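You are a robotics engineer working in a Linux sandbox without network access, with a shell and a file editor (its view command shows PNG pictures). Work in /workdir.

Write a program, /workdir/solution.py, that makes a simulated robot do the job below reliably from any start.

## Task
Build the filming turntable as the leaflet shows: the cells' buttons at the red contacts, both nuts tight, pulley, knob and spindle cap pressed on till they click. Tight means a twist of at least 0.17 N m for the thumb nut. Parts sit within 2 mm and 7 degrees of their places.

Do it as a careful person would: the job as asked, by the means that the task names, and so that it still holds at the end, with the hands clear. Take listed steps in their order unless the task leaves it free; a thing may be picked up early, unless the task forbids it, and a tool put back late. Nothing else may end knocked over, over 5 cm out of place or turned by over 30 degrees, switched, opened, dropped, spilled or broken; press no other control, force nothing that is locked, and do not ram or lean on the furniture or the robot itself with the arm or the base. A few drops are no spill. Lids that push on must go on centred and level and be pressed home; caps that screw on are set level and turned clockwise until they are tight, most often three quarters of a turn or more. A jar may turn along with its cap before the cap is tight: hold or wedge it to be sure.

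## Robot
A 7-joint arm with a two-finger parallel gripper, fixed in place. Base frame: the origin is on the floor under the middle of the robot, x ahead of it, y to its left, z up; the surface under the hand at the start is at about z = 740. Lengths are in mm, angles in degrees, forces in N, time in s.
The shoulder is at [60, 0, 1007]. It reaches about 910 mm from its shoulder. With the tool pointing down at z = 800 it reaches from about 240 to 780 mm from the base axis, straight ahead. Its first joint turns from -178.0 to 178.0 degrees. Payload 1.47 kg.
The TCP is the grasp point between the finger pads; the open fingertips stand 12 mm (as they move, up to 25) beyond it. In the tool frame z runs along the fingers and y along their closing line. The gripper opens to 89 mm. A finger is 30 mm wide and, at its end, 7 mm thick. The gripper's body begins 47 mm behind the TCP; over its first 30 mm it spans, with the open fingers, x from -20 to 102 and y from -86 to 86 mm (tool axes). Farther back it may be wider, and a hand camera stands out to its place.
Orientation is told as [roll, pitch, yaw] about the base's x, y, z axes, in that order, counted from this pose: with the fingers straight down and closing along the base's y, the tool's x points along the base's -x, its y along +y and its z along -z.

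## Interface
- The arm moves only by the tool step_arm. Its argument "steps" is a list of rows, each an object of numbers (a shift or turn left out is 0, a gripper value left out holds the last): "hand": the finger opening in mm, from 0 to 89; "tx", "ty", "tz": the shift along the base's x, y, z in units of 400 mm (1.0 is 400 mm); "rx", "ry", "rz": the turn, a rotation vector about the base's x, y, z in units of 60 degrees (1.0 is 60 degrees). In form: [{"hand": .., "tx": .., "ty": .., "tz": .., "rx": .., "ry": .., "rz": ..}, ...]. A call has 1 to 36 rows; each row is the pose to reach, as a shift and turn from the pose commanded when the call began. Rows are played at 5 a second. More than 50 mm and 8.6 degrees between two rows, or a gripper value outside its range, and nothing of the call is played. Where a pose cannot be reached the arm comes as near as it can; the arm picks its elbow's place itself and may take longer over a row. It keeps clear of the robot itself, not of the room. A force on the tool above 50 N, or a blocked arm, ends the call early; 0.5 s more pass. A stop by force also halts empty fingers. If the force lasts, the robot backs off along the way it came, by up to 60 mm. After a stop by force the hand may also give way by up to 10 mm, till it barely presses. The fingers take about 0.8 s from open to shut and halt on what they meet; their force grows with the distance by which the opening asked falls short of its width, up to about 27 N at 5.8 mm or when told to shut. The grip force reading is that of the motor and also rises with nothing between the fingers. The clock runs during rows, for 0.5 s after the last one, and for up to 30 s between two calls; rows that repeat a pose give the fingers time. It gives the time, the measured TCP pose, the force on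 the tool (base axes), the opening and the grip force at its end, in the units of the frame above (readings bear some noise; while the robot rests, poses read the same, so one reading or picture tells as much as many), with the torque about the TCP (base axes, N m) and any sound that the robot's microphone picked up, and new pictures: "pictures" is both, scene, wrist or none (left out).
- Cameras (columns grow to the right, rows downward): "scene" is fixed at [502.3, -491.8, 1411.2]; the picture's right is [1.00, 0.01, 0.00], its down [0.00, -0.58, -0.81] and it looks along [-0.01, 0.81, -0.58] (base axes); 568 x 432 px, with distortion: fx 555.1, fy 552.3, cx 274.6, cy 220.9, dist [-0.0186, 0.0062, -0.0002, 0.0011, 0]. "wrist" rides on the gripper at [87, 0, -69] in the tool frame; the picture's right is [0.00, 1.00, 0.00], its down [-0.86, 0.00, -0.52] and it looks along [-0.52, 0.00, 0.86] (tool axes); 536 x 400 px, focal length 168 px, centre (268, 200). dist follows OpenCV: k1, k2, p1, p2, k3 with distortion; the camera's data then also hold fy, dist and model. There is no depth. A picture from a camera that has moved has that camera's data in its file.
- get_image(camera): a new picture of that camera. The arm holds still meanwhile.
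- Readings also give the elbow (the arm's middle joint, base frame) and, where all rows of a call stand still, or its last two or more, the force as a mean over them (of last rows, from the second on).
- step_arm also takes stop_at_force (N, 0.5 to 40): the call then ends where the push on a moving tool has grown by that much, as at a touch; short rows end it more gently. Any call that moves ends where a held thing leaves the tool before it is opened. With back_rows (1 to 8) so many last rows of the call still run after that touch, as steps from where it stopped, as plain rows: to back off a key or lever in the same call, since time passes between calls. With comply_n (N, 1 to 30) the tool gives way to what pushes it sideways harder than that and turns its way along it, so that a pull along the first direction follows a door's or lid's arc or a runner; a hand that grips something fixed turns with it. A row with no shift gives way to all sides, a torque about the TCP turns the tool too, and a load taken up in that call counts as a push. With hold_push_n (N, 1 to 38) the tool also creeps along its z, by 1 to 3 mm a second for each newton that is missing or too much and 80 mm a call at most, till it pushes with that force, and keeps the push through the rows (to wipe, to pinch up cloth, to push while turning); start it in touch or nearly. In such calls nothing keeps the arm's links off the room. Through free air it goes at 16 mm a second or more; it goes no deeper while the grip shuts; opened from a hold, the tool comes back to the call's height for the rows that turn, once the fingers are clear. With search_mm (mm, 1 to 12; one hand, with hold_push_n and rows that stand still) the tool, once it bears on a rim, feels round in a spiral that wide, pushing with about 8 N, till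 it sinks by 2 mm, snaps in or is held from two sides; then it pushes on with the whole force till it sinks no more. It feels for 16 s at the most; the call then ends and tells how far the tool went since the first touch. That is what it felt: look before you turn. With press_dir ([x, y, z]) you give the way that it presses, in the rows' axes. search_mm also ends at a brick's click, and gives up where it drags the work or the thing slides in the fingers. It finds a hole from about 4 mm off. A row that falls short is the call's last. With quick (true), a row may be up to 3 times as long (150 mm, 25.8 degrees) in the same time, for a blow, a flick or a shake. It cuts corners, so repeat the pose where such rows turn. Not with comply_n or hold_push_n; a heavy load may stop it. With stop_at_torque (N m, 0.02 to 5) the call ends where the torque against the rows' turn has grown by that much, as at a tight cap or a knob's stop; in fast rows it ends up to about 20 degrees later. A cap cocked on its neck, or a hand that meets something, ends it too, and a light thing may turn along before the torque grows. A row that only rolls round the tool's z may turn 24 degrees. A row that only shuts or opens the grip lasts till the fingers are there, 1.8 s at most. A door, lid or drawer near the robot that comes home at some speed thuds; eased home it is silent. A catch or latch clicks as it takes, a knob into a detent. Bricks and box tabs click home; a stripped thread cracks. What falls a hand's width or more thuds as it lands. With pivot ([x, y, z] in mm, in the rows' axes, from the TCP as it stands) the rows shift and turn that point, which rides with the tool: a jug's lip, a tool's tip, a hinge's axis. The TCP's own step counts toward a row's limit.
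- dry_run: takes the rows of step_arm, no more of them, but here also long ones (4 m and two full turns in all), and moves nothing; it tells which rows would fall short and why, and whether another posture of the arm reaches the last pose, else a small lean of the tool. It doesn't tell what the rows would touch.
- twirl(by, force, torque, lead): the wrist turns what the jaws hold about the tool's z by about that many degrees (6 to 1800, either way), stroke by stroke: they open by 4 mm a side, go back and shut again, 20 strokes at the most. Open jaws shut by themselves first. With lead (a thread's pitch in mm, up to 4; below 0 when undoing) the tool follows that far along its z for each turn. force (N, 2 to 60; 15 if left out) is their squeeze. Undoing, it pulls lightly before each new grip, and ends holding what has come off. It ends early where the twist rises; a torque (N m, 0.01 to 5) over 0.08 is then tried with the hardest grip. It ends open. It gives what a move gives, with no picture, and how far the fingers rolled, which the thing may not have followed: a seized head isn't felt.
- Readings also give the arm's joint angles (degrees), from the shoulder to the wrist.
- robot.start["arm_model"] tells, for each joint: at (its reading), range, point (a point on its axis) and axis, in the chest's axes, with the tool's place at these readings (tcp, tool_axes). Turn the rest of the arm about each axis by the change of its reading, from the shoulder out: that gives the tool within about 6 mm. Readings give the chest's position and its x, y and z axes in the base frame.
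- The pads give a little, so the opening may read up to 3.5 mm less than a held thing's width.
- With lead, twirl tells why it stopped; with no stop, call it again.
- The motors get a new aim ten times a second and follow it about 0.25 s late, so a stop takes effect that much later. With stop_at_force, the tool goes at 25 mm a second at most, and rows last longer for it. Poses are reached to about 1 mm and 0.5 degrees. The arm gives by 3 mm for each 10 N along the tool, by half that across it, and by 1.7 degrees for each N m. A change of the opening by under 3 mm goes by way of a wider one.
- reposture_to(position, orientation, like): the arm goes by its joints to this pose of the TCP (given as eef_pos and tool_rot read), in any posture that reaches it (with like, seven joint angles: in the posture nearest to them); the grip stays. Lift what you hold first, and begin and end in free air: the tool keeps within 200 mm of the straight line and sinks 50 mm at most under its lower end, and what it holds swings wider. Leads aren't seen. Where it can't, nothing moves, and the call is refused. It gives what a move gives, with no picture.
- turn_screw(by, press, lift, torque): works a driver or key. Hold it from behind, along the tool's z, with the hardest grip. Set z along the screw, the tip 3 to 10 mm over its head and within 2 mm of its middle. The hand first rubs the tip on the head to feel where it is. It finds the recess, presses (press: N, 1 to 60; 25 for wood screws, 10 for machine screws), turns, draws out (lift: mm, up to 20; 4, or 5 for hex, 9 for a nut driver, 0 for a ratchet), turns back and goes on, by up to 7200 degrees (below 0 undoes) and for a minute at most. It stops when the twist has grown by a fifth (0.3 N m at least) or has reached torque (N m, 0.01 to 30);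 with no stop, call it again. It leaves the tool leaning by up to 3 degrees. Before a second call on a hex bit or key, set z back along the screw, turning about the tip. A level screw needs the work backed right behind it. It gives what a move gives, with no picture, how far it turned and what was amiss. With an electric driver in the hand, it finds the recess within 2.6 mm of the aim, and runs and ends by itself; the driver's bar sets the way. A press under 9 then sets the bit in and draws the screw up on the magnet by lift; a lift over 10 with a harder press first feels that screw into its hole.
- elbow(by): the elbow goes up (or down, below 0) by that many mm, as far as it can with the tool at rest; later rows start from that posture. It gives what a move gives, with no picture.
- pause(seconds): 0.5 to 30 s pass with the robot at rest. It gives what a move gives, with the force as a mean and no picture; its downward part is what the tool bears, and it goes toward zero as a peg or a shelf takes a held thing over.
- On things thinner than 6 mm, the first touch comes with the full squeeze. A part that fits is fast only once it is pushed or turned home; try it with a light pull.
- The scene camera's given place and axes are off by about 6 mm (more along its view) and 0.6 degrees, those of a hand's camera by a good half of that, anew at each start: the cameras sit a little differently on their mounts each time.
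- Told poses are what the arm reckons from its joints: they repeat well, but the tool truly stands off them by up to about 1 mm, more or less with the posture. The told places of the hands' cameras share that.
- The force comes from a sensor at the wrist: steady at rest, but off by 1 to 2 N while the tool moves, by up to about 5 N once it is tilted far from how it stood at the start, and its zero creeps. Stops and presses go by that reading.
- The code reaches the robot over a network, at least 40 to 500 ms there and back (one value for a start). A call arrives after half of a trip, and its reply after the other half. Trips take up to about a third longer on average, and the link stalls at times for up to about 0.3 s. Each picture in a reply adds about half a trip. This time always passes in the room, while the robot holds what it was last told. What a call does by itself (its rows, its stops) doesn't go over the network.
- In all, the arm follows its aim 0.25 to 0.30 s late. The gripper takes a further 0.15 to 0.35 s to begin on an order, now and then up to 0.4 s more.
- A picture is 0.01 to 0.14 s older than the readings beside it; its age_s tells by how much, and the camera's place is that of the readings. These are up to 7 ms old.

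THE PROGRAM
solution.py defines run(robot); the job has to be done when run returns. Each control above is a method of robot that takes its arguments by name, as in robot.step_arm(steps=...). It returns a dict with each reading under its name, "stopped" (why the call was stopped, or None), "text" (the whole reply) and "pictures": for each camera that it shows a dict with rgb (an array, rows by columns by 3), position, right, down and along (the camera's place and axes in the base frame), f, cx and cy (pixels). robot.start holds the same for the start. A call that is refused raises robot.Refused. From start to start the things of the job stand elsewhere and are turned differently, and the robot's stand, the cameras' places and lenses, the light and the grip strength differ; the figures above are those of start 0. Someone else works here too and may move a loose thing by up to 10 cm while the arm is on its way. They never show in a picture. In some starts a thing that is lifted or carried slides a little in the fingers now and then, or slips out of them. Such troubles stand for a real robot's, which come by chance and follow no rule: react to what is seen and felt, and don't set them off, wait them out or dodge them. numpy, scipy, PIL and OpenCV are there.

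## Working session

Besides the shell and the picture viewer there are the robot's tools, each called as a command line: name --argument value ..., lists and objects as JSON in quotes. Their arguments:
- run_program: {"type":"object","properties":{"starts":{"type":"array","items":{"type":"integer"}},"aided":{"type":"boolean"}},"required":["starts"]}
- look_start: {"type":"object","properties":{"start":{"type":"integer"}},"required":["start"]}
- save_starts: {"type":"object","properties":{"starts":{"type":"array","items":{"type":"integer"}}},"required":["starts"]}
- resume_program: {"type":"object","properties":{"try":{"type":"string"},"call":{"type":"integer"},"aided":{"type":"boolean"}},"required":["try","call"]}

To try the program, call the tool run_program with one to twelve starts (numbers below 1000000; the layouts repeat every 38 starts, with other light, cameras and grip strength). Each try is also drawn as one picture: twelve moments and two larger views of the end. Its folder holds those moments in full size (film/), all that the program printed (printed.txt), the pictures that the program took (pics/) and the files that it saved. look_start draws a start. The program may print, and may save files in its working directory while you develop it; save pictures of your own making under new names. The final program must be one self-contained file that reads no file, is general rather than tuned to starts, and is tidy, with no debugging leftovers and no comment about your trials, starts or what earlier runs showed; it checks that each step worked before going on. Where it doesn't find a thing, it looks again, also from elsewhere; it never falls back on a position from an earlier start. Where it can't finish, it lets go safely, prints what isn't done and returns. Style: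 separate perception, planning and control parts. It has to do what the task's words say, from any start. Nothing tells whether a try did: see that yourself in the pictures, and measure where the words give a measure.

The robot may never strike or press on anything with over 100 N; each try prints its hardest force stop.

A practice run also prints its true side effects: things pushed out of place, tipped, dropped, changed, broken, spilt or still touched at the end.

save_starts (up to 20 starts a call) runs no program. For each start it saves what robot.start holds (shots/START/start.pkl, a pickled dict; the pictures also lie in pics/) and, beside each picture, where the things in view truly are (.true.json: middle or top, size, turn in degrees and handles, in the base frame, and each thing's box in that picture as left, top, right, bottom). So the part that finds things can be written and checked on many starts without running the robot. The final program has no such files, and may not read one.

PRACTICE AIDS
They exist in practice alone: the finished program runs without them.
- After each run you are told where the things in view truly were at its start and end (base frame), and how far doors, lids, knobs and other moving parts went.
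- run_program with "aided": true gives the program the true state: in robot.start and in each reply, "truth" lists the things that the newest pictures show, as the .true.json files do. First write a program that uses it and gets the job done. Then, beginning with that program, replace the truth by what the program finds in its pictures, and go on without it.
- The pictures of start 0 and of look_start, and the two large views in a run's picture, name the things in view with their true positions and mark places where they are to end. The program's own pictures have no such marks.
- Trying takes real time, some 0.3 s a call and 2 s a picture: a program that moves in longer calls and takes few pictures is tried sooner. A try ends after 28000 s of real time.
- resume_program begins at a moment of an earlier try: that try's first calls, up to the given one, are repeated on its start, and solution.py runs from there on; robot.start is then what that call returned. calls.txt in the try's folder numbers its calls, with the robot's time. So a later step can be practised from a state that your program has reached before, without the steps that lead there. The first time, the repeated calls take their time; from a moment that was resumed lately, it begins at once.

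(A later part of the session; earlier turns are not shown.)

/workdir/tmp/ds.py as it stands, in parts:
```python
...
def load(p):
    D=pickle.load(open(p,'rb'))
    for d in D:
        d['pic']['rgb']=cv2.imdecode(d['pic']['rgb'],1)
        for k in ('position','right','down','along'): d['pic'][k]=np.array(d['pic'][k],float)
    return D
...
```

```bash
cd /workdir && awk '/== cell/{p=1} p' runs/035_start91827/log.txt | cut -c1-220 | head -230
```

```text
== cell 80.5 call 24
     115.4 P19 [547.3 174.  822.8] w 88.7 0.1 F [-0.2  0.3  0.2] T [-0.04 -0.03 -0.01] J 4.3 43.9 
     117.5 P20 [520.4 236.3 822.8] w 88.7 0.1 F [0.  0.2 0.3] T [-0.02  0.   -0.01] J 3.2 43.8 
  seen cell [550.41 294.85 748.1 ] [0.74 0.03 0.  ] 0.73 0
  seen cell [612.54 238.7  748.1 ] [-0.1  -0.93  0.  ] 0.82 0
  plan 2.68 [601.9   23.36 778.92  -0.     0.   -64.81] [701.    46.34 784.92  -0.     0.   -86.82] [-0.   -0.   30.82] 18
     122.1 P21 [612.7 238.5 806.7] w 40.5 0.1 F [0.  0.2 0.3] T [-0.03 -0.01 -0.01] J 12.6 50.8 
  last look 0.84 0.76
  TRUTH teal cell [-1.22  0.63 -0.12] yaw -1 tilt 11
     123.7  [612.7 238.5 806.8] w 26.4 0.0 F [-0.1  0.2  0.4] T [-0.02 -0.02 -0.01] J 12.6 50.8 
     127.0  [612.1 238.4 778.5] w 26.4 0.0 F [-0.3  0.1  0.4] T [-0.02 -0.05  0.  ] J 13.4 47.6 
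     128.5 P22 [612.2 238.4 778.8] w 18.1 25.3 F [-0.1  0.2  0.8] T [ 0.   -0.03  0.  ] J 13.4 47.6 
  gripped [ 0.01 -0.44 -0.12] width 18.1 18
     130.4  [612.9 238.5 798.9] w 18.1 26.4 F [ 0.3  0.1 -0.4] T [-0.01  0.05 -0.01] J 14.2 50.1 
     135.7 P23 [543.7 506.6 813.1] w 18.1 25.7 F [-0.1  0.1 -0.2] T [-0.02 -0.02  0.  ] J 11.5 69.0 
  slide 0.0 0 0.77 still [0.77] best 0.0 0 0.77
  TRUTH teal cell [-0.8  -0.11 -0.42] yaw 0 tilt 10
  shows base [0.56 0.75] [-0.01  2.84  0.  ]
  base [ 0.09  0.19 -0.25] 0.05 [0.74 0.65 0.31]
     138.1  [544.2 507.3 804.2] w 18.1 26.2 F [ 0.2  0.1 -0.2] T [-0.01  0.03  0.  ] J 11.6 68.1 
     141.7  [544.1 507.6 791.7] w 18.1 25.8 F [0.4 0.7 0.5] T [-0.01 -0.06  0.06] J 11.7 66.9 stopped in row 15: the force on the tool changed by as much as was ask
  depth [-0.06  0.67  6.9 ] []
     145.5  [544.3 507.5 785.6] w 18.1 26.1 F [-2.8 -1.5  9.7] T [0.01 0.18 0.  ] J 11.8 65.9  heard: snap
  depth [0.15 0.72 0.8 ] ['snap']
     147.7  [544.3 507.4 785.6] w 18.1 25.8 F [0.2 0.9 0.9] T [0.02 0.04 0.01] J 11.8 65.5 stopped in row 7: the force on the tool changed by as much as was aske
  depth [0.22 0.65 0.8 ] ['snap']
     149.2  [544.2 506.4 786. ] w 22.8 0.0 F [0.1 0.  0.3] T [ 0.01  0.01 -0.01] J 11.6 66.3 
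     151.4  [543.5 506.7 820.2] w 22.8 0.1 F [-0.1  0.1  0.2] T [ 0.   -0.02  0.  ] J 11.2 70.0 
  resync 7.51
     153.4 P24 [506.2 543.3 828.9] w 88.7 0.0 F [0.1 0.2 0.6] T [-0.01  0.02  0.  ] J 11.2 71.8 
     157.8 P25 [460.8 469.2 829.5] w 88.7 0.0 F [0.  0.2 0.1] T [-0.03  0.    0.  ] J -2.7 54.4 
  base [-0.13  0.07  0.39] -0.08 [0.7  0.68]
  examined [-0.21  0.78  1.07] -0.5 score 0.77 nominal 0.81
  TRUTH teal cell [-1.77  0.65 -0.12] yaw 0 tilt 11
== cell 157.8 call 40
     161.3 P26 [494.1 221.4 823.4] w 88.7 0.0 F [0.2 0.4 0. ] T [-0.05  0.03 -0.01] J 1.1 41.2 
     163.3 P27 [459.6 279.6 823. ] w 88.7 0.0 F [0.1 0.2 0.4] T [-0.03  0.01  0.  ] J 0.0 41.2 
  seen ball [490.28 227.52 740.1 ] [0.04 0.41 0.  ] 0.56 0
  seen cell [550.02 294.86 748.1 ] [-0.39  0.01  0.  ] 0.82 0
  plan 3.71 [571.89  31.04 778.92  -0.     0.   -72.44] [671.88  46.22 784.92   0.     0.   -86.72] [ 0.    0.   30.82] 18
     168.2 P28 [550.2 295.  807. ] w 40.5 0.1 F [0.  0.4 0.2] T [-0.05  0.01  0.  ] J 9.6 47.0 
  last look 0.84 0.75
  TRUTH teal cell [-0.77  0.9  -0.12] yaw -1 tilt 11
     169.8  [550.1 295.1 807. ] w 26.4 0.2 F [0.1 0.2 0.2] T [-0.02  0.01  0.  ] J 9.6 47.0 
     173.1  [550.5 295.4 779.1] w 26.4 0.1 F [0.5 0.3 0.4] T [-0.04  0.08  0.01] J 10.4 43.6 
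     174.6 P29 [550.3 295.3 778.9] w 18.1 25.4 F [0.2 0.  0.7] T [0.01 0.06 0.  ] J 10.4 43.6 
  gripped [ 0.09  0.62 -0.02] width 18.1 18
     176.5  [550.1 295.2 799.2] w 18.1 25.9 F [0.2 0.2 0. ] T [-0.03  0.03  0.  ] J 9.7 46.0 
     180.6 P30 [524.7 485.3 814.1] w 18.1 25.5 F [ 0.3  0.1 -0.2] T [-0.01  0.05  0.  ] J 8.2 61.8 
  slide 0.0 0 0.73 still [0.73] best 0.0 -2 0.74
  TRUTH teal cell [-1.11  0.08 -0.32] yaw 0 tilt 11
  TRUTH teal cell [ -1.6   29.91 -29.32] yaw -1 tilt 11
  shows base [0.47 0.76] [0.42 2.73 0.  ]
  base [-0.    0.04  0.32] 0.02 [0.61 0.73 0.24]
     183.2  [525.1 484.4 803.9] w 18.1 25.9 F [ 0.1 -0.2 -0.1] T [0.03 0.02 0.  ] J 8.3 60.6 
     186.9  [525.1 485.4 791.1] w 18.1 26.1 F [0.5 0.  0.9] T [-0.02  0.02  0.03] J 8.4 59.4 stopped in row 15: the force on the tool changed by as much as was ask
  depth [0.11 0.82 6.2 ] []
     190.7  [525.1 485.3 785.5] w 18.1 25.7 F [-0.2 -0.2  0.9] T [ 0.02 -0.01  0.  ] J 8.5 57.9 stopped in row 15: the force on the tool changed by as much as was ask heard: snap
  depth [0.17 0.75 0.6 ] ['snap']
     192.8  [525.1 485.3 785.5] w 18.1 25.8 F [0.  0.  0.6] T [ 0.   -0.01 -0.01] J 8.5 57.8 stopped in row 7: the force on the tool changed by as much as was aske
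  depth [0.17 0.75 0.6 ] ['snap']
     194.3  [524.5 484.7 786. ] w 22.4 0.0 F [-1.9 -2.1  1.7] T [-0.02  0.03  0.  ] J 8.5 57.9 
     196.4  [525.1 485.9 820.7] w 22.8 0.1 F [ 0.4 -0.2  0.5] T [0.04 0.07 0.  ] J 8.1 61.7 
     198.4 P31 [488.  522.1 829. ] w 88.7 0.1 F [ 0.  -0.1  0.4] T [0.02 0.01 0.  ] J 8.1 63.1 
     202.5 P32 [442.2 447.2 829.4] w 88.7 0.0 F [ 0.4 -0.1  0.1] T [0.02 0.07 0.  ] J -4.5 50.9 
  base [ 0.13 -0.24  0.11] 0.0 [0.63 0.73]
  examined [-0.27  0.83  1.15] -0.7 score 0.77 nominal 0.8
  TRUTH teal cell [-1.49  0.16  0.88] yaw 0 tilt 8
  TRUTH teal cell [-1.21 30.64 -0.12] yaw -1 tilt 12
== cover 202.5 call 56
     206.3 P33 [597.7 275.6 825.4] w 88.7 0.1 F [ 0.3 -0.1  0.4] T [ 0.01  0.05 -0.01] J -0.5 52.6 
     208.4 P34 [563.3 334.1 825.2] w 88.7 0.1 F [ 0.4  0.1 -0.1] T [-0.02  0.07  0.  ] J -1.3 52.6 
  seen ball [733.46 293.59 740.1 ] [ 0.75 -0.08  0.  ] 0.5 0
  seen ball [582.57 392.5  748.1 ] [0.5  0.33 0.  ] 0.42 0
  seen cover [654.2  347.68 757.1 ] [0.48 0.13 0.  ] 0.94 0
  plan 1.32 [688.44  30.33 774.26  -0.     0.   -72.5 ] [686.43  46.27 792.26   0.     0.   -86.75] [ 0.    0.   17.16] 54
     213.3 P35 [655.1 348.3 802.3] w 76.0 0.1 F [-0.2 -0.1  0.5] T [ 0.02 -0.02  0.  ] J 9.9 64.2 
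  last look 0.96 0.94
  TRUTH cell cover [ 0.93 -0.81 -0.1 ] yaw -180 tilt 0
     215.2  [655.1 348.4 802.3] w 61.9 0.1 F [ 0.3 -0.3  0.5] T [0.05 0.05 0.  ] J 9.9 64.2 
     218.5  [655.3 348.3 774.4] w 61.9 0.0 F [ 0.2 -0.1  0.3] T [0.02 0.04 0.  ] J 10.1 61.3 
     220.6 P36 [655.3 348.3 774.7] w 54.0 25.4 F [ 0.1 -0.3  0.3] T [0.04 0.03 0.  ] J 10.1 61.3 
  gripped [-0.48  1.22  0.44] width 54.0 54
     222.5  [655.1 348.9 794.4] w 54.0 25.1 F [0.3 0.1 0.1] T [-0.02  0.05  0.  ] J 9.9 63.3 
     226.1 P37 [535.7 496.2 819.2] w 54.0 26.1 F [0.1 0.3 0.1] T [-0.03  0.02  0.  ] J 8.0 65.3 
  slide 0.0 0 0.92 still [0.92] best 0.0 0 0.92
  TRUTH cell cover [ 1.22 -0.86 -0.61] yaw -180 tilt 0
  shows base [0.54 0.57] [0.69 0.98 0.  ]
  base [-0.1   0.1  -0.08] 0.01 [0.69 0.76 0.22]
     228.7  [535.3 496.6 809.5] w 54.0 26.1 F [-0.1  0.1  0.1] T [-0.01 -0.01  0.  ] J 8.1 64.2 
     233.1  [535.5 496.3 792.6] w 54.0 26.2 F [ 0.4 -0.1  0.7] T [0.01 0.09 0.  ] J 8.2 62.4 stopped in row 19: the force on the tool changed by as much as was ask
  depth [ 0.27  1.33 -0.1 ] []
     234.7  [535.5 496.4 792.5] w 58.7 0.0 F [0.5 0.1 0.5] T [-0.01  0.09  0.  ] J 8.2 62.4 
     236.8  [535.5 496.5 828.2] w 58.7 0.0 F [0.1 0.  0.2] T [ 0.    0.01 -0.01] J 7.8 66.3 
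     238.8 P38 [497.3 532.6 842.9] w 88.7 0.1 F [ 0.3  0.3 -0.1] T [-0.04  0.05 -0.01] J 7.9 68.5 
     243.1 P39 [451.8 458.  843.3] w 88.7 0.0 F [-0.1 -0.2  0. ] T [ 0.04  0.   -0.01] J -4.7 54.3 
  base [ 0.08 -0.06  0.14] -0.05 [0.67 0.73]
  examined [-0.03  0.77  0.72] 0.1 score 0.92 nominal 0.92
  TRUTH cell cover [-0.9   1.86 -0.1 ] yaw 1 tilt 0
== thumb nut 243.1 call 70
     246.5 P40 [374.8 273.  811.7] w 88.7 0.0 F [ 0.3 -0.1  0.2] T [ 0.03  0.06 -0.01] J -0.6 35.3 
     248.5 P41 [326.2 319.5 811.5] w 88.7 0.1 F [0.3 0.1 0.2] T [ 0.    0.04 -0.01] J -1.2 35.2 
  seen knob [377.87 326.13 740.1 ] [ 0.52 -0.14  0.  ] 0.92 0
  seen ball [360.87 390.18 740.1 ] [0.62 0.18 0.  ] 0.74 0
  seen thumb nut [409.68 356.9  740.1 ] [ 0.15 -0.13  0.  ] 0.77 0
  plan 0.94 [499.66  45.59 766.73   0.     0.    -0.59] [690.26  42.62 805.73   0.     0.   126.85] [ 0.   -0.   26.63] 25
     252.1 P42 [411.  358.  794.7] w 46.7 0.0 F [ 0.2  0.  -0.1] T [0.   0.03 0.  ] J -4.4 38.0 
  last look 0.93 0.86
  TRUTH thumb nut [-0.87  0.95 -0.1 ] yaw 49 tilt 0
     254.1  [410.9 358.  794.8] w 32.9 0.2 F [0.3 0.1 0.1] T [-0.01  0.04 -0.01] J -4.4 38.0 
     257.4  [410.8 357.7 767.1] w 32.9 0.0 F [ 0.2 -0.2  0.3] T [0.05 0.04 0.  ] J -5.4 34.2 
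     259.1 P43 [410.8 357.8 767.3] w 24.9 25.8 F [ 0.1 -0.1  0.5] T [ 0.04  0.02 -0.01] J -5.4 34.2 
  gripped [-1.28  0.06  0.56] width 24.9 25
     261.0  [410.6 357.5 787.1] w 24.9 26.0 F [ 0.1  0.1 -0.3] T [ 0.    0.02 -0.01] J -4.8 36.9 
     266.4 P44 [567.8 468.5 828.7] w 24.9 26.0 F [ 0.2 -0.5  0.1] T [0.08 0.04 0.  ] J -22.2 70.5 
  slide 0.0 0 0.56 still [0.56] best 0.0 0 0.56
  shows base [0.74 0.96] [0.47 0.63 0.  ]
  base [0.22 0.09 0.34] 0.06 [0.64 0.72 0.68]
     269.0  [567.7 468.2 819.6] w 24.9 25.7 F [ 0.   0.  -0.2] T [0.02 0.01 0.  ] J -22.4 69.5 
     271.8  [568.3 469.  814.1] w 24.9 25.7 F [-0.1 -0.2  0.6] T [-0.01 -0.01  0.  ] J -22.5 69.0 stopped in row 10: the force on the tool changed by as much as was ask
  depth [0.36 2.26 7.8 ] []
     280.3  [567.5 468.9 810.3] w 24.3 25.7 F [-0.7 -1.5  1.6] T [ 0.09 -0.01  0.01] J -22.8 69.6 stopped in row 5: it sank and bears again, or is held from two sides;  the tool went since the first touch: [-0.7, 0.1, -3
  depth [-0.18  1.66  4.  ] []
  strokes 0 75 20.0
     282.0  [568.  468.7 810.1] w 24.3 26.2 F [-4.1 -4.6  3. ] T [0.08 0.02 0.  ] J -10.9 68.4 
  stroke 0.0 0.0 74.8 0.0 [-4.1 -4.6  3. ] 
     283.4  [568.  468.7 810.1] w 24.3 26.2 F [-1.9 -2.4 -1.3] T [ 0.05 -0.01  0.01] J -10.9 68.5 
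  pull [-1.9 -2.4 -1.3] 0.6
     284.5  [568.  468.8 810.1] w 24.3 26.1 F [-4.1 -4.   2.5] T [ 0.02 -0.05  0.02] J -10.9 68.6 
!! trouble the thumb nut does not take its thread call 84
     286.5  [568.1 468.9 811.8] w 24.3 25.7 F [  0.2  -1.3 -13. ] T [ 0.06 -0.02 -0.03] J -11.0 68.9 stopped in row 6: the force on the tool changed by as much as was aske
     289.0  [568.7 469.2 811.1] w 30.4 0.0 F [ 0.3 -0.1  0.2] T [0.02 0.05 0.  ] J -10.9 68.8 
     291.1  [569.7 469.9 852.7] w 30.4 0.1 F [ 0.3 -0.1  0.2] T [ 0.03  0.06 -0.01] J -10.6 74.6 
  resync 5.97
     294.3 P45 [537.3 375.2 860.6] w 88.7 0.0 F [ 0.1 -0.2  0.1] T [ 0.04  0.02 -0.01] J -2.9 57.0 
     296.7 P46 [472.5 445.6 861.1] w 88.7 0.1 F [ 0.6 -0.6  0.5] T [0.09 0.08 0.  ] J -4.2 57.1 
  found thumb nut 0 [(array([624.28, 423.18, 760.58]), np.float64(0.49), 90)]
  LOST thumb nut from [568.7 469.2 811.1] at [568.  468.8 810.1] call 89 [([112.0, 667.0, 757.0], 0), ([568.0, 469.0, 791.0], 0)]
     305.6 P47 [437.6 423.8 871. ] w 88.7 0.1 F [ 0.5 -0.2  0.3] T [0.02 0.08 0.  ] J -4.8 54.5 
     307.9 P48 [369.8 474.9 870.9] w 88.7 0.0 F [ 0.4 -0.4  0.4] T [0.06 0.07 0.  ] J -5.9 54.5 
  shows base [0.76 0.96] [ 0.25 -0.17  0.  ]
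     311.7 P49 [408.6 161.9 812. ] w 88.7 0.0 F [0.  0.  0.3] T [0.01 0.   0.  ] J 0.1 33.4 
     313.8 P50 [375.  220.3 812. ] w 88.7 0.2 F [ 0.  -0.3  0.3] T [0.05 0.01 0.  ] J -0.1 33.4 
  seen control board [405.87 259.87 740.1 ] [ 0.71 -0.28  0.  ] 0.82 0
  seen ball [490.67 227.02 740.1 ] [ 0.39 -0.5   0.  ] 0.65 0
  seen thumb nut [466.15 234.16 740.1 ] [-0.32  0.13  0.  ] 0.82 0
  plan 1.16 [468.82  29.97 766.73   0.     0.   -44.97] [690.6   42.62 805.73   0.     0.   126.92] [ 0.   -0.   26.63] 25
     320.0 P51 [465.6 233.8 794.5] w 47.1 0.0 F [ 0.4 -0.4  0.2] T [0.06 0.06 0.  ] J 0.3 35.7 
  last look 0.93 0.89
     322.4  [465.6 233.8 794.5] w 33.2 0.0 F [ 0.4 -0.4  0.3] T [0.06 0.05 0.  ] J 0.3 35.8 
     325.7  [466.4 234.4 766.5] w 33.2 0.1 F [-0.1 -0.2  0.4] T [ 0.04 -0.01 -0.01] J 1.8 31.7 
     327.5 P52 [466.4 234.4 766.6] w 24.9 26.3 F [-0.1 -0.3  0.6] T [ 0.05 -0.01  0.  ] J 1.8 31.7 
  gripped [-0.18  0.21 -0.13] width 24.9 25
     329.4  [466.1 234.3 786.7] w 24.9 25.3 F [ 0.3 -0.2 -0.1] T [ 0.03  0.05 -0.01] J 1.5 34.6 
     335.1  [557.2 426.2 827.6] w 24.9 25.8 F [ 0.3 -0.2  0. ] T [ 0.04  0.05 -0.01] J -19.2 62.0 
     337.2 P53 [567.8 467.6 828.7] w 24.9 25.6 F [ 0.2 -0.2  0.1] T [0.03 0.04 0.  ] J -24.2 70.1 
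  slide 0.0 0 0.43 still [0.43] best 6.0 0 0.5
  shows base [0.72 0.96] [ 0.63 -0.03  0.  ]
  base [0.21 0.03 0.44] 0.13 [0.61 0.72 0.67]
     339.6  [568.  467.7 824.5] w 24.9 26.1 F [-0.2 -0.3  1.2] T [ 0.02  0.   -0.01] J -24.4 69.7 stopped in row 4: the force on the tool changed by as much as was aske
     341.2  [568.  467.6 824.5] w 24.9 25.3 F [ 0.  -0.3  1. ] T [0.02 0.04 0.  ] J -24.3 69.7 stopped in row 5: the force on the tool changed by as much as was aske
  depth [ 0.02  0.02 18.9 ] []
     358.6  [567.3 464.7 822.8] w 24.9 25.8 F [ 2.4 -1.7  8.4] T [-0.02  0.02  0.02] J -24.2 67.8  the tool went since the first touch: [-1.0, -3.3, -1.5]
     359.7  [564.9 464.3 823.1] w 24.9 25.7 F [ 1.3 -0.3  3. ] T [-0.03  0.01  0.01] J -24.2 68.0 
  depth [-0.21 -4.51 17.5 ] []
     376.9  [571.1 465.3 822.4] w 24.9 25.5 F [0.3 2.5 7. ] T [0.09 0.08 0.  ] J -24.1 68.7  the tool went since the first touch: [6.6, 1.1, -0.5]
     378.0  [571.6 463.4 822.8] w 24.9 25.6 F [-0.3  1.4  2.1] T [0.1  0.03 0.  ] J -24.0 69.1 
  depth [ 5.48 -0.85 17.2 ] []
!! trouble the thumb nut does not go home call 106
     380.6  [571.5 462.8 853.2] w 24.9 25.3 F [ 0.3 -0.1 -0.1] T [0.   0.05 0.  ] J -23.4 72.7 
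     386.3 P54 [449.3 352.7 797.8] w 24.9 26.3 F [ 0.1  0.  -0.2] T [-0.01  0.02  0.  ] J -5.7 41.2 
  slide 4.0 0 0.44 still [0.15] best 4.0 0 0.44
     388.5  [449.3 352.9 781.3] w 24.9 25.9 F [ 0.  -0.2 -0.3] T [0.03 0.01 0.  ] J -6.3 39.0 
     392.8  [449.1 353.1 765.2] w 24.9 26.0 F [0.4 0.  0.4] T [0.03 0.03 0.  ] J -6.8 36.9 stopped in row 18: the force on the tool changed by as much as was ask
     394.3  [449.1 353.1 765.2] w 29.6 0.1 F [ 0.1 -0.2  0.1] T [ 0.03  0.02 -0.01] J -6.8 36.9 
     396.4  [448.5 353.  800. ] w 29.6 0.1 F [0.1 0.  0.6] T [ 0.01  0.02 -0.01] J -5.8 41.4 
     398.7 P55 [438.4 423.  871.1] w 88.7 0.0 F [0.3 0.  0.6] T [ 0.    0.04 -0.01] J -6.4 54.9 
     401.1 P56 [371.  475.1 870.6] w 88.7 0.2 F [0.2 0.  0.9] T [ 0.    0.03 -0.01] J -7.5 54.9 
  shows base [0.76 0.97] [ 0.05 -0.19  0.  ]
     404.1 P57 [408.2 269.7 812.1] w 88.7 0.0 F [ 0.  -0.1  0.4] T [0.01 0.01 0.  ] J -2.1 36.6 
     406.2 P58 [362.6 319.3 812.3] w 88.7 0.0 F [ 0.3 -0.1  0.2] T [0.01 0.05 0.  ] J -3.0 36.5 
  seen thumb nut [448.86 352.06 740.1 ] [ 0.4  -1.11  0.  ] 0.78 0
  plan 0.95 [524.55  42.16 766.73   0.     0.     2.84] [691.03  42.62 805.73   0.     0.   127.05] [ 0.   -0.   26.63] 25
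     410.5 P59 [449.4 350.9 794.8] w 46.7 0.0 F [ 0.3 -0.2  0.4] T [ 0.03  0.06 -0.01] J -6.6 40.7 
  last look 0.92 0.88
     412.6  [449.3 351.9 795. ] w 32.9 0.0 F [0.4 0.  0.6] T [0.   0.06 0.  ] J -6.6 40.8 
     416.1  [449.3 351.6 766.8] w 32.9 0.1 F [ 0.3 -0.3  0.3] T [ 0.05  0.05 -0.01] J -7.6 37.1 
     417.6 P60 [449.2 351.6 766.8] w 24.9 25.7 F [0.3 0.1 0.6] T [0.   0.09 0.  ] J -7.6 37.1 
  gripped [ 0.36 -0.39  0.07] width 24.9 25
     419.5  [449.3 351.9 786.4] w 24.9 25.9 F [ 0.4  0.1 -0.1] T [-0.02  0.07 -0.01] J -6.9 39.7 
     424.9 P61 [569.2 467.  828.4] w 24.9 26.0 F [0.2 0.  0.2] T [ 0.    0.03 -0.01] J -26.3 71.0 
  slide 0.0 0 0.49 still [0.49] best 6.25 0 0.57
  shows base [0.7  0.95] [0.62 0.24 0.  ]
  base [-0.09  0.01  0.31] 0.01 [0.61 0.71 0.68]
     427.5  [569.6 466.9 824.3] w 24.9 25.9 F [ 0.3 -0.1  0.8] T [-0.02  0.04  0.  ] J -26.3 70.6 stopped in row 4: the force on the tool changed by as much as was aske
     429.2  [569.5 466.9 824.2] w 24.9 25.8 F [0.3 0.1 0.8] T [-0.03  0.06  0.  ] J -26.3 70.6 stopped in row 5: the force on the tool changed by as much as was aske
  depth [ 1.23  0.22 18.4 ] []
     446.5  [571.5 463.8 822.5] w 24.9 25.9 F [ 3.3 -0.8  9.3] T [ 0.1   0.03 -0.03] J -26.2 67.9  the tool went since the first touch: [0.9, -3.6, -1.5]
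     447.6  [568.  463.1 822.8] w 24.9 26.0 F [ 2.  -0.7  2.3] T [ 0.06  0.04 -0.03] J -26.0 68.9 
  depth [ 2.54 -3.65 17.  ] []
     464.9  [570.3 468.3 822.2] w 24.3 25.7 F [-2.   2.7  7.2] T [0.06 0.11 0.  ] J -25.7 69.6  the tool went since the first touch: [2.6, 4.7, -0.5]
     466.1  [571.9 465.4 822.6] w 24.3 26.5 F [0.6 0.9 3.1] T [ 0.05  0.05 -0.01] J -25.8 69.8 
  depth [ 4.03  0.63 16.8 ] []
!! trouble the thumb nut does not go home call 128
     468.7  [573.1 464.2 852.2] w 24.3 25.8 F [0.6 0.1 0. ] T [-0.02  0.09 -0.01] J -25.1 73.5 
     474.4 P62 [449.1 351.6 797.4] w 24.3 26.0 F [ 0.4 -0.1  0.1] T [0.02 0.07 0.  ] J -6.6 41.2 
  slide 0.0 0 0.38 still [0.38] best 5.5 0 0.47
     476.7  [449.1 351.4 776.2] w 24.3 26.2 F [0.3 0.  0.2] T [0.   0.05 0.  ] J -7.4 38.5 
     479.9  [448.8 351.8 765.2] w 24.3 26.2 F [0.6 0.1 0.3] T [0.02 0.07 0.  ] J -7.9 37.0 stopped in row 13: the force on the tool changed by as much as was ask
     481.7  [448.8 351.8 765.2] w 29.3 0.1 F [0.3 0.  0.5] T [-0.01  0.04  0.  ] J -7.9 37.0 
     483.8  [449.5 351.4 800.6] w 29.3 0.0 F [0.4 0.1 0.6] T [-0.01  0.06 -0.01] J -6.6 41.6 
  resync 2.03
     486.0 P63 [437.4 423.4 870.9] w 88.7 0.1 F [0.7 0.2 0.5] T [-0.02  0.1  -0.01] J -7.8 55.0 
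     488.3 P64 [369.9 475.6 870.4] w 88.3 0.1 F [ 0.5 -0.1  0.5] T [0.02 0.07 0.  ] J -8.9 55.2 
  shows base [0.78 0.97] [-0.32 -0.01  0.  ]
     492.0 P65 [ 76.5 517.3 872.9] w 88.3 0.1 F [ 0.1 -0.6  0.5] T [0.05 0.02 0.  ] J -12.0 12.1 
     494.4 P66 [193.8 419.4 872.6] w 88.3 0.2 F [ 0.2 -0.4  0.3] T [0.04 0.03 0.01] J 15.6 9.5 
     496.8 P67 [309.6 327.4 872.7] w 88.7 0.2 F [ 0.1 -0.2  0.5] T [0.01 0.02 0.  ] J 16.0 9.9 
     499.2 P68 [429.3 239.8 872.7] w 88.3 0.1 F [ 0.  -0.3  0.1] T [0.04 0.   0.01] J 7.5 8.9 
     501.7 P69 [553.9 151.6 872.7] w 88.3 0.1 F [0.1 0.3 0.3] T [-0.04  0.02 -0.02] J -2.3 11.3 
     504.2 P70 [720.1 249.6 873.2] w 88.3 0.1 F [0.1 0.2 0. ] T [-0.03  0.01 -0.02] J -7.1 27.6 
     506.8 P71 [590.2 342.9 873. ] w 88.3 0.0 F [-0.1 -0.3  0.3] T [0.03 0.   0.01] J -10.3 19.2 
     509.2 P72 [463.2 436.7 872.9] w 88.3 0.1 F [ 0.1 -0.2  0.1] T [0.03 0.02 0.01] J -13.8 16.5 
     511.8 P73 [324.7 544.6 872.9] w 88.3 0.1 F [0.2 0.1 0.7] T [-0.04  0.04  0.  ] J -18.9 17.9 
     514.4 P74 [186.  655.7 872.8] w 88.3 0.0 F [ 0.2 -0.5  0.1] T [0.07 0.03 0.01] J -24.3 25.0 
  fixtures [('leaflet', array([552.01, 576.67, 740.1 ]), np.float64(0.85)), ('tray', array([607.97, 296.91, 740.1 ]), np.float64(0.59)), ('box of bits', array([746.13,  87.52, 740.1 ]), np.float64(0.79)), ('torch box', a
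     529.7 P75 [407.2 270.6 811.4] w 88.3 0.1 F [0.7 0.  0.5] T [ 0.01  0.1  -0.01] J -4.2 36.0 
     531.9 P76 [361.7 320.2 811.7] w 88.7 0.1 F [0.8 0.1 0.2] T [-0.01  0.11  0.  ] J -5.3 36.1 
  seen thumb nut [449.5  351.17 740.1 ] [ 1.04 -2.    0.  ] 0.82 0
  plan 0.95 [524.43  42.04 766.73   0.     0.     2.96] [690.99  42.62 805.73   0.     0.   127.05] [ 0.   -0.   26.63] 25
```

```bash
cd /workdir && cat runs/034_start48210/printed.txt; python - <<'E'
import glob,json
P=sorted(glob.glob('runs/034_start48210/pics/*_wrist.json'),key=lambda p:(len(p),p))
for k,p in enumerate(P):
    d=json.load(open(p))
    if k>=38: print(k,p.split('/')[-1][:3],[round(x) for x in d['position']],end=' | ')
print(d.keys())
E
awk '{printf "%s:%s ", $1,$2}' runs/034_start48210/calls.txt | cut -c700-3000
```

```text
Trying again: the thumb nut does not take its thread
Trying again: the fingers did not close on the thumb nut as they should
Trying again: the arm was stopped in row 4: the held thing left the tool; the commanded pose is now the measured one
Trying again: the thumb nut cannot be taken where it lies
Trying again: the thumb nut is not to be found
Trying again: the thumb nut is no longer where it was
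Stopped, as the attempts are used up. Not fitted: thumb nut, thrust bearing, control board, motor, knob, pulley, drive wheel, idler wheel, ball, ball, ball, ball, platter, spindle cap, riser
38 070 [702, 346, 927] | 39 072 [483, 357, 928] | 40 073 [587, 484, 927] | 41 074 [375, 488, 928] | 42 075 [464, 629, 928] | 43 076 [363, 779, 927] | 44 078 [767, 147, 892] | 45 080 [750, 213, 892] | 46 081 [783, 128, 895] | 47 082 [770, 194, 895] | 48 083 [768, 147, 892] | 49 084 [751, 212, 892] | 50 085 [820, 117, 877] | 51 089 [820, 117, 850] | 52 091 [658, 296, 876] | 53 099 [650, 359, 898] | 54 101 [611, 414, 898] | 55 102 [818, 254, 894] | 56 103 [794, 316, 894] | 57 104 [851, 330, 910] | 58 110 [772, 210, 894] | 59 112 [750, 272, 893] | 60 113 [819, 179, 886] | 61 116 [819, 179, 858] | 62 118 [692, 326, 902] | 63 124 [661, 368, 912] | 64 125 [623, 423, 912] | 65 126 [597, 203, 881] | 66 128 [570, 265, 881] | 67 129 [659, 278, 864] | 68 132 [658, 278, 836] | 69 134 [700, 444, 898] | 70 186 [686, 334, 920] | 71 187 [652, 392, 919] | 72 188 [603, 138, 881] | 73 189 [583, 202, 881] | 74 190 [678, 193, 864] | 75 193 [679, 192, 836] | 76 196 [642, 510, 898] | 77 207 [643, 391, 930] | 78 208 [585, 466, 930] | 79 209 [595, 397, 940] | 80 210 [540, 462, 940] | 81 211 [668, 203, 889] | 82 212 [643, 266, 889] | 83 213 [670, 191, 889] | 84 214 [647, 254, 889] | 85 215 [640, 210, 914] | 86 219 [640, 210, 886] | 87 223 [662, 171, 930] | 88 224 [630, 260, 930] | 89 225 [595, 397, 940] | 90 226 [540, 462, 939] | 91 227 [249, 683, 928] | 92 228 [120, 573, 928] | 93 230 [185, 433, 927] | 94 231 [312, 330, 927] | 95 232 [398, 181, 927] | 96 233 [523, 78, 927] | 97 234 [610, -71, 927] | 98 235 [784, -29, 927] | 99 236 [901, 96, 928] | 100 237 [698, 120, 927] | 101 238 [814, 245, 927] | 102 239 [588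, 250, 927] | 103 240 [702, 347, 927] | 104 241 [483, 358, 927] | 105 242 [587, 484, 927] | 106 243 [374, 488, 927] | 107 245 [464, 629, 927] | 108 247 [363, 779, 928] | 109 248 [347, 122, 912] | 110 249 [314, 181, 912] | 111 252 [354, 110, 930] | 112 253 [308, 193, 929] | 113 254 [347, 122, 912] | 114 255 [314, 181, 912] | 115 256 [354, 110, 930] | 116 257 [308, 193, 930] | 117 258 [347, 122, 913] | 118 259 [314, 181, 913] | 119 260 [354, 110, 930] | 120 261 [308, 193, 929] | 121 262 [210, 559, 972] | 122 263 [317, 433, 972] | 123 264 [422, 306, 972] | 124 266 [529, 180, 972] | 125 267 [635, 54, 972] | 126 268 [818, 116, 972] | 127 269 [708, 247, 972] | 128 270 [599, 377, 972] | 129 271 [477, 522, 972] | 130 272 [354, 668, 972] | 131 273 [632, 410, 906] | 132 275 [591, 463, 907] | 133 276 [679, 483, 908] | 134 279 [679, 483, 881] | 135 281 [678, 488, 917] | 136 284 [642, 394, 930] | 137 285 [584, 469, 930] | 138 286 [595, 396, 941] | 139 287 [541, 461, 941] | 140 288 [210, 558, 973] | 141 289 [317, 431, 973] | 142 290 [423, 306, 973] | 143 292 [529, 180, 973] | 144 293 [634, 54, 972] | 145 294 [817, 117, 972] | 146 295 [707, 247, 972] | 147 296 [598, 377, 972] | 148 297 [475, 522, 972] | 149 298 [353, 667, 972] | 150 299 [752, 240, 899] | 151 300 [726, 303, 899] | 152 301 [764, 226, 888] | 153 302 [741, 289, 888] | 154 305 [594, 397, 939] | 155 306 [539, 462, 940] | 156 307 [248, 683, 927] | 157 308 [119, 573, 927] | 158 309 [184, 433, 927] | 159 310 [310, 330, 927] | 160 311 [396, 182, 927] | 161 312 [523, 78, 927] | 162 313 [609, -71, 927] | 163 314 [783, -29, 927] | 164 315 [900, 96, 927] | 165 316 [696, 120, 927] | 166 317 [814, 245, 927] | 167 318 [587, 249, 927] | 168 319 [702, 346, 928] | 169 320 [482, 358, 927] | 170 321 [586, 484, 927] | 171 322 [373, 487, 927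] | 172 323 [464, 628, 927] | 173 325 [362, 779, 927] | 174 326 [329, 108, 881] | 175 327 [297, 168, 880] | 176 329 [209, 558, 972] | 177 330 [315, 432, 972] | 178 331 [421, 306, 972] | 179 332 [527, 181, 972] | 180 333 [634, 54, 972] | 181 335 [817, 117, 972] | 182 336 [707, 246, 972] | 183 337 [598, 376, 972] | 184 338 [475, 522, 972] | 185 339 [352, 667, 972] | 186 340 [410, 101, 880] | 187 341 [386, 163, 880] | 188 344 [594, 397, 939] | 189 345 [539, 461, 940] | 190 346 [248, 683, 927] | 191 348 [119, 573, 927] | 192 349 [184, 433, 927] | 193 350 [310, 330, 927] | 194 351 [397, 182, 927] | 195 352 [523, 77, 928] | 196 353 [609, -71, 927] | 197 354 [783, -29, 927] | 198 355 [900, 96, 927] | 199 356 [695, 120, 927] | 200 357 [814, 244, 927] | 201 358 [586, 249, 927] | 202 359 [702, 346, 927] | 203 360 [483, 357, 927] | 204 361 [585, 484, 928] | 205 362 [373, 488, 927] | 206 363 [463, 629, 927] | 207 364 [362, 780, 927] | 208 365 [332, 115, 881] | 209 367 [298, 173, 880] | 210 369 [209, 559, 972] | 211 370 [316, 432, 972] | 212 371 [422, 306, 972] | 213 372 [528, 181, 972] | 214 373 [634, 54, 972] | 215 374 [817, 117, 972] | 216 375 [707, 246, 972] | 217 376 [598, 376, 972] | 218 377 [476, 521, 972] | 219 378 [353, 666, 972] | 220 379 [409, 85, 887] | 221 380 [387, 148, 887] | 222 381 [408, 84, 887] | 223 382 [387, 148, 887] | 224 383 [409, 84, 887] | 225 385 [387, 148, 887] | 226 386 [427, 89, 886] | 227 387 [405, 153, 886] | 228 388 [248, 682, 927] | 229 389 [118, 573, 927] | 230 390 [184, 432, 927] | 231 391 [311, 329, 927] | 232 392 [397, 180, 927] | 233 393 [522, 77, 927] | 234 394 [609, -71, 927] | 235 395 [783, -29, 927] | 236 396 [900, 95, 927] | 237 397 [696, 120, 927] | 238 398 [814, 244, 927] | 239 399 [588, 250, 927] | 240 400 [702, 347, 927] | 241 401 [483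, 358, 927] | 242 402 [586, 483, 927] | 243 403 [374, 487, 927] | 244 404 [464, 629, 927] | 245 405 [363, 780, 926] | 246 406 [339, 115, 900] | 247 408 [307, 174, 900] | 248 410 [209, 558, 972] | 249 411 [316, 432, 972] | 250 412 [422, 306, 972] | 251 413 [528, 180, 972] | 252 414 [634, 54, 972] | 253 415 [818, 117, 972] | 254 416 [707, 246, 972] | 255 417 [598, 376, 972] | 256 418 [475, 522, 972] | 257 419 [353, 667, 972] | 258 420 [409, 84, 894] | 259 421 [387, 148, 894] | 260 422 [428, 88, 894] | 261 423 [405, 153, 894] | 262 424 [527, 33, 812] | dict_keys(['position', 'right', 'down', 'along', 'f', 'cx', 'cy', 'age_s'])
4.2 83:315.5 84:317.6 85:320.9 86:322.8 87:326.8 88:328.8 89:332.0 90:334.2 91:336.0 92:339.7 93:342.1 94:346.5 95:347.9 96:350.0 97:351.9 98:355.9 99:359.4 100:361.5 101:364.8 102:366.6 103:369.9 104:371.6 105:373.4 106:376.7 107:379.1 108:381.5 109:383.1 110:384.3 111:385.4 112:389.0 113:391.1 114:394.7 115:396.8 116:400.4 117:402.5 118:405.9 119:408.0 120:411.6 121:413.7 122:417.3 123:419.4 124:423.0 125:425.1 126:428.7 127:430.8 128:434.4 129:436.5 130:440.4 131:442.8 132:446.5 133:448.7 134:452.8 135:454.9 136:458.5 137:461.5 138:465.2 139:468.2 140:472.1 141:475.5 142:480.0 143:483.2 144:485.9 145:491.4 146:493.9 147:499.0 148:501.2 149:502.5 150:504.0 151:506.0 152:508.1 153:510.2 154:513.8 155:515.9 156:519.0 157:520.9 158:524.1 159:525.8 160:527.6 161:531.9 162:534.3 163:537.0 164:544.0 165:546.1 166:547.3 167:548.4 168:550.0 169:551.7 170:553.8 171:555.7 172:558.4 173:569.0 174:571.2 175:574.5 176:576.5 177:579.9 178:581.9 179:604.1 180:606.0 181:609.2 182:610.9 183:612.4 184:614.9 185:616.1 186:619.4 187:621.6 188:627.9 189:630.1 190:633.7 191:636.1 192:638.8 193:641.2 194:643.7 195:646.0 196:648.4 197:650.9 198:653.4 199:655.9 200:658.4 201:661.1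 202:663.4 203:666.0 204:668.4 205:671.0 206:673.3 207:674.6 208:676.9 209:703.2 210:705.2 211:709.3 212:711.0 213:713.2 214:717.2 215:719.4 216:723.3 217:725.5 218:729.6 219:731.6 220:736.4 221:738.7 222:744.0 223:746.2 224:748.5 225:750.8 226:753.1 227:755.8 228:758.1 229:760.4 230:762.9 231:765.5 232:788.2 233:790.3 234:794.7 235:796.5 236:799.8 237:801.2 238:803.1 239:804.4 240:806.1 241:808.5 242:810.7 243:813.0 244:820.8 245:823.1 246:826.7 247:829.0 248:831.3 249:833.5 250:835.9 251:838.5 252:840.7 253:843.0 254:845.5 255:848.0 256:862.8 257:864.9 258:869.1 259:871.2 260:880.8 261:883.1 262:885.4 263:889.0 264:891.5 265:894.0 266:896.5 267:899.0 268:901.2 269:903.7 270:906.2 271:908.8 272:911.3 273:913.8 274:916.6 275:918.9 276:921.6 277:923.9 278:926.5 279:928.9 280:931.4 281:953.9 282:956.0 283:965.7 284:969.4 285:971.8 286:974.1 287:976.3 288:978.6 289:981.1 290:983.4 291:985.7 292:988.2 293:990.7 294:1016.6 295:1018.5 296:1032.3 297:1035.4 298:1037.5 299:1041.0 300:1042.2 301:1044.5 302:1047.0 303:1049.4 304:1051.8 305:1054.0 306:1056.5 307:1058.8 308:1061.3 309:1063.7 310:1066.2 311:1068.8 312:10
```

```bash
cd /workdir && awk '/== thumb/{p=1} p' runs/035_start48210/log.txt | grep -v "^     [0-9]" | cut -c1-200 | grep -v "  stroke [1-9]" ; echo ------;  awk '/== thumb/{p=1} p' runs/035_start7413/log.txt | grep -v "^     [0-9]" | cut -c1-200 | grep -v "  stroke [1-9]"
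```

```text
== thumb nut 260.7 call 76
  seen thumb nut [595.18 168.83 739.8 ] [-0.21 -0.07  0.  ] 0.86 0
  seen ball [618.75 203.08 739.8 ] [-0.81 -0.18  0.  ] 0.6 0
  seen thumb nut [584.1  234.02 739.8 ] [-0.52  0.41  0.  ] 0.86 0
  plan 0.53 [573.97  24.06 766.43   0.     0.     5.94] [710.37  30.6  805.43   0.     0.    39.71] [ 0.   -0.   26.63] 25
  last look 0.95 0.88
  gripped [ 0.12 -0.47 -0.03] width 24.8 25
  slide 0.0 0 0.82 still [0.82] best 0.0 0 0.82
  shows base [0.6  0.94] [-0.06  0.06  0.  ]
  base [ 0.03 -0.13 -0.05] -0.02 [0.66 0.75 0.62]
  depth [0.61 0.29 5.6 ] []
  strokes 0 165 20.0
  stroke 0.0 0.0 164.7 -0.01 [-0.3 -0.8 -0.1] 
  pull [ 1.   0.2 -6.7] 0.1
  base [-0.54  0.07 -0.02] -0.1 [0.51 0.73]
  examined [-0.03 -0.19 -0.13] -0.0 score 0.8 nominal 0.79
== thumb nut 405.3 call 125
  seen motor [614.13 102.5  739.8 ] [-0.52  0.42  0.  ] 0.62 0
  seen ball [618.06 202.57 739.8 ] [-0.69 -0.51  0.  ] 0.37 0
  seen thumb nut [594.99 168.86 739.8 ] [-0.19  0.03  0.  ] 0.84 0
  plan 0.53 [561.01  17.52 766.43   0.     0.    -2.52] [700.42  37.72 805.43   0.     0.    32.47] [ 0.   -0.   26.63] 25
  last look 0.95 0.87
  gripped [-0.29 -0.34  0.67] width 24.8 25
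  slide 0.0 0 0.9 still [0.9] best 0.0 0 0.9
  shows base [0.74 0.95] [-0.18 -0.15  0.  ]
  base [ 0.06 -0.1   0.12] -0.0 [0.49 0.72 0.67]
  depth [0.81 0.14 5.3 ] []
  strokes 0 165 20.0
  stroke 0.0 0.0 164.8 0.03 [ 1.4  3.2 -0.5] 
  pull [ 4.1  5.4 -5.7] 0.3
  base [-0.15  0.07 -0.04] 0.07 [0.71 0.77]
  examined [ 0.17 -0.25 -0.99] 0.0 score 0.79 nominal 0.79
------
== thumb nut 250.7 call 70
  seen thumb nut [504.71 229.07 740.1 ] [ 0.67 -0.48  0.  ] 0.81 0
  seen thumb nut [470.06 266.65 740.1 ] [-0.36  0.3   0.  ] 0.75 0
  plan 0.88 [489.13  33.03 766.73   0.     0.    -3.03] [677.6   51.74 805.73   0.     0.   113.02] [ 0.   -0.   26.63] 25
  last look 0.93 0.87
  gripped [-0.18  0.22 -0.03] width 24.8 25
  slide 0.0 0 0.64 still [0.64] best 0.0 0 0.64
  shows base [0.74 0.97] [-0.07  0.5   0.  ]
  base [-0.03  0.08 -0.35] 0.02 [0.7  0.74 0.71]
  depth [-0.29  0.29  7.8 ] []
  depth [0.06 0.65 2.  ] []
  strokes 0 75 20.0
  stroke 0.0 0.0 75.1 0.01 [-0.1 -0.3  2.2] 
  pull [ 2.3  3.  -3.7] 0.6
  base [-0.07 -0.16 -0.11] -0.06 [0.7  0.78]
  examined [-0.23  0.03  0.2 ] -0.0 score 0.61 nominal 0.62
== thumb nut 496.1 call 152
  seen thumb nut [504.02 229.29 740.1 ] [-0.69  0.22  0.  ] 0.8 0
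  plan 0.92 [499.73  27.31 766.73   0.     0.     2.69] [672.41  44.27 805.73   0.     0.   120.45] [ 0.   -0.   26.63] 25
  last look 0.92 0.86
  gripped [-0.21  0.37  0.17] width 24.4 25
  slide 0.0 0 0.6 still [0.6] best 1.0 0 0.67
  shows base [0.76 0.95] [-0.04  0.06  0.  ]
  base [-0.01  0.09 -0.12] 0.05 [0.71 0.77 0.66]
  depth [0.19 0.63 5.5 ] []
  strokes -15 75 20.0
  stroke 0.0 0.0 74.9 -0.01 [ 0.2  0.2 -0.2] 
  pull [ 1.8  1.9 -4.6] 0.6
  base [-0.42 -0.06 -0.43] -0.15 [0.58 0.71]
  examined [ 0.21 -0.23 -0.13] 0.0 score 0.66 nominal 0.64
```

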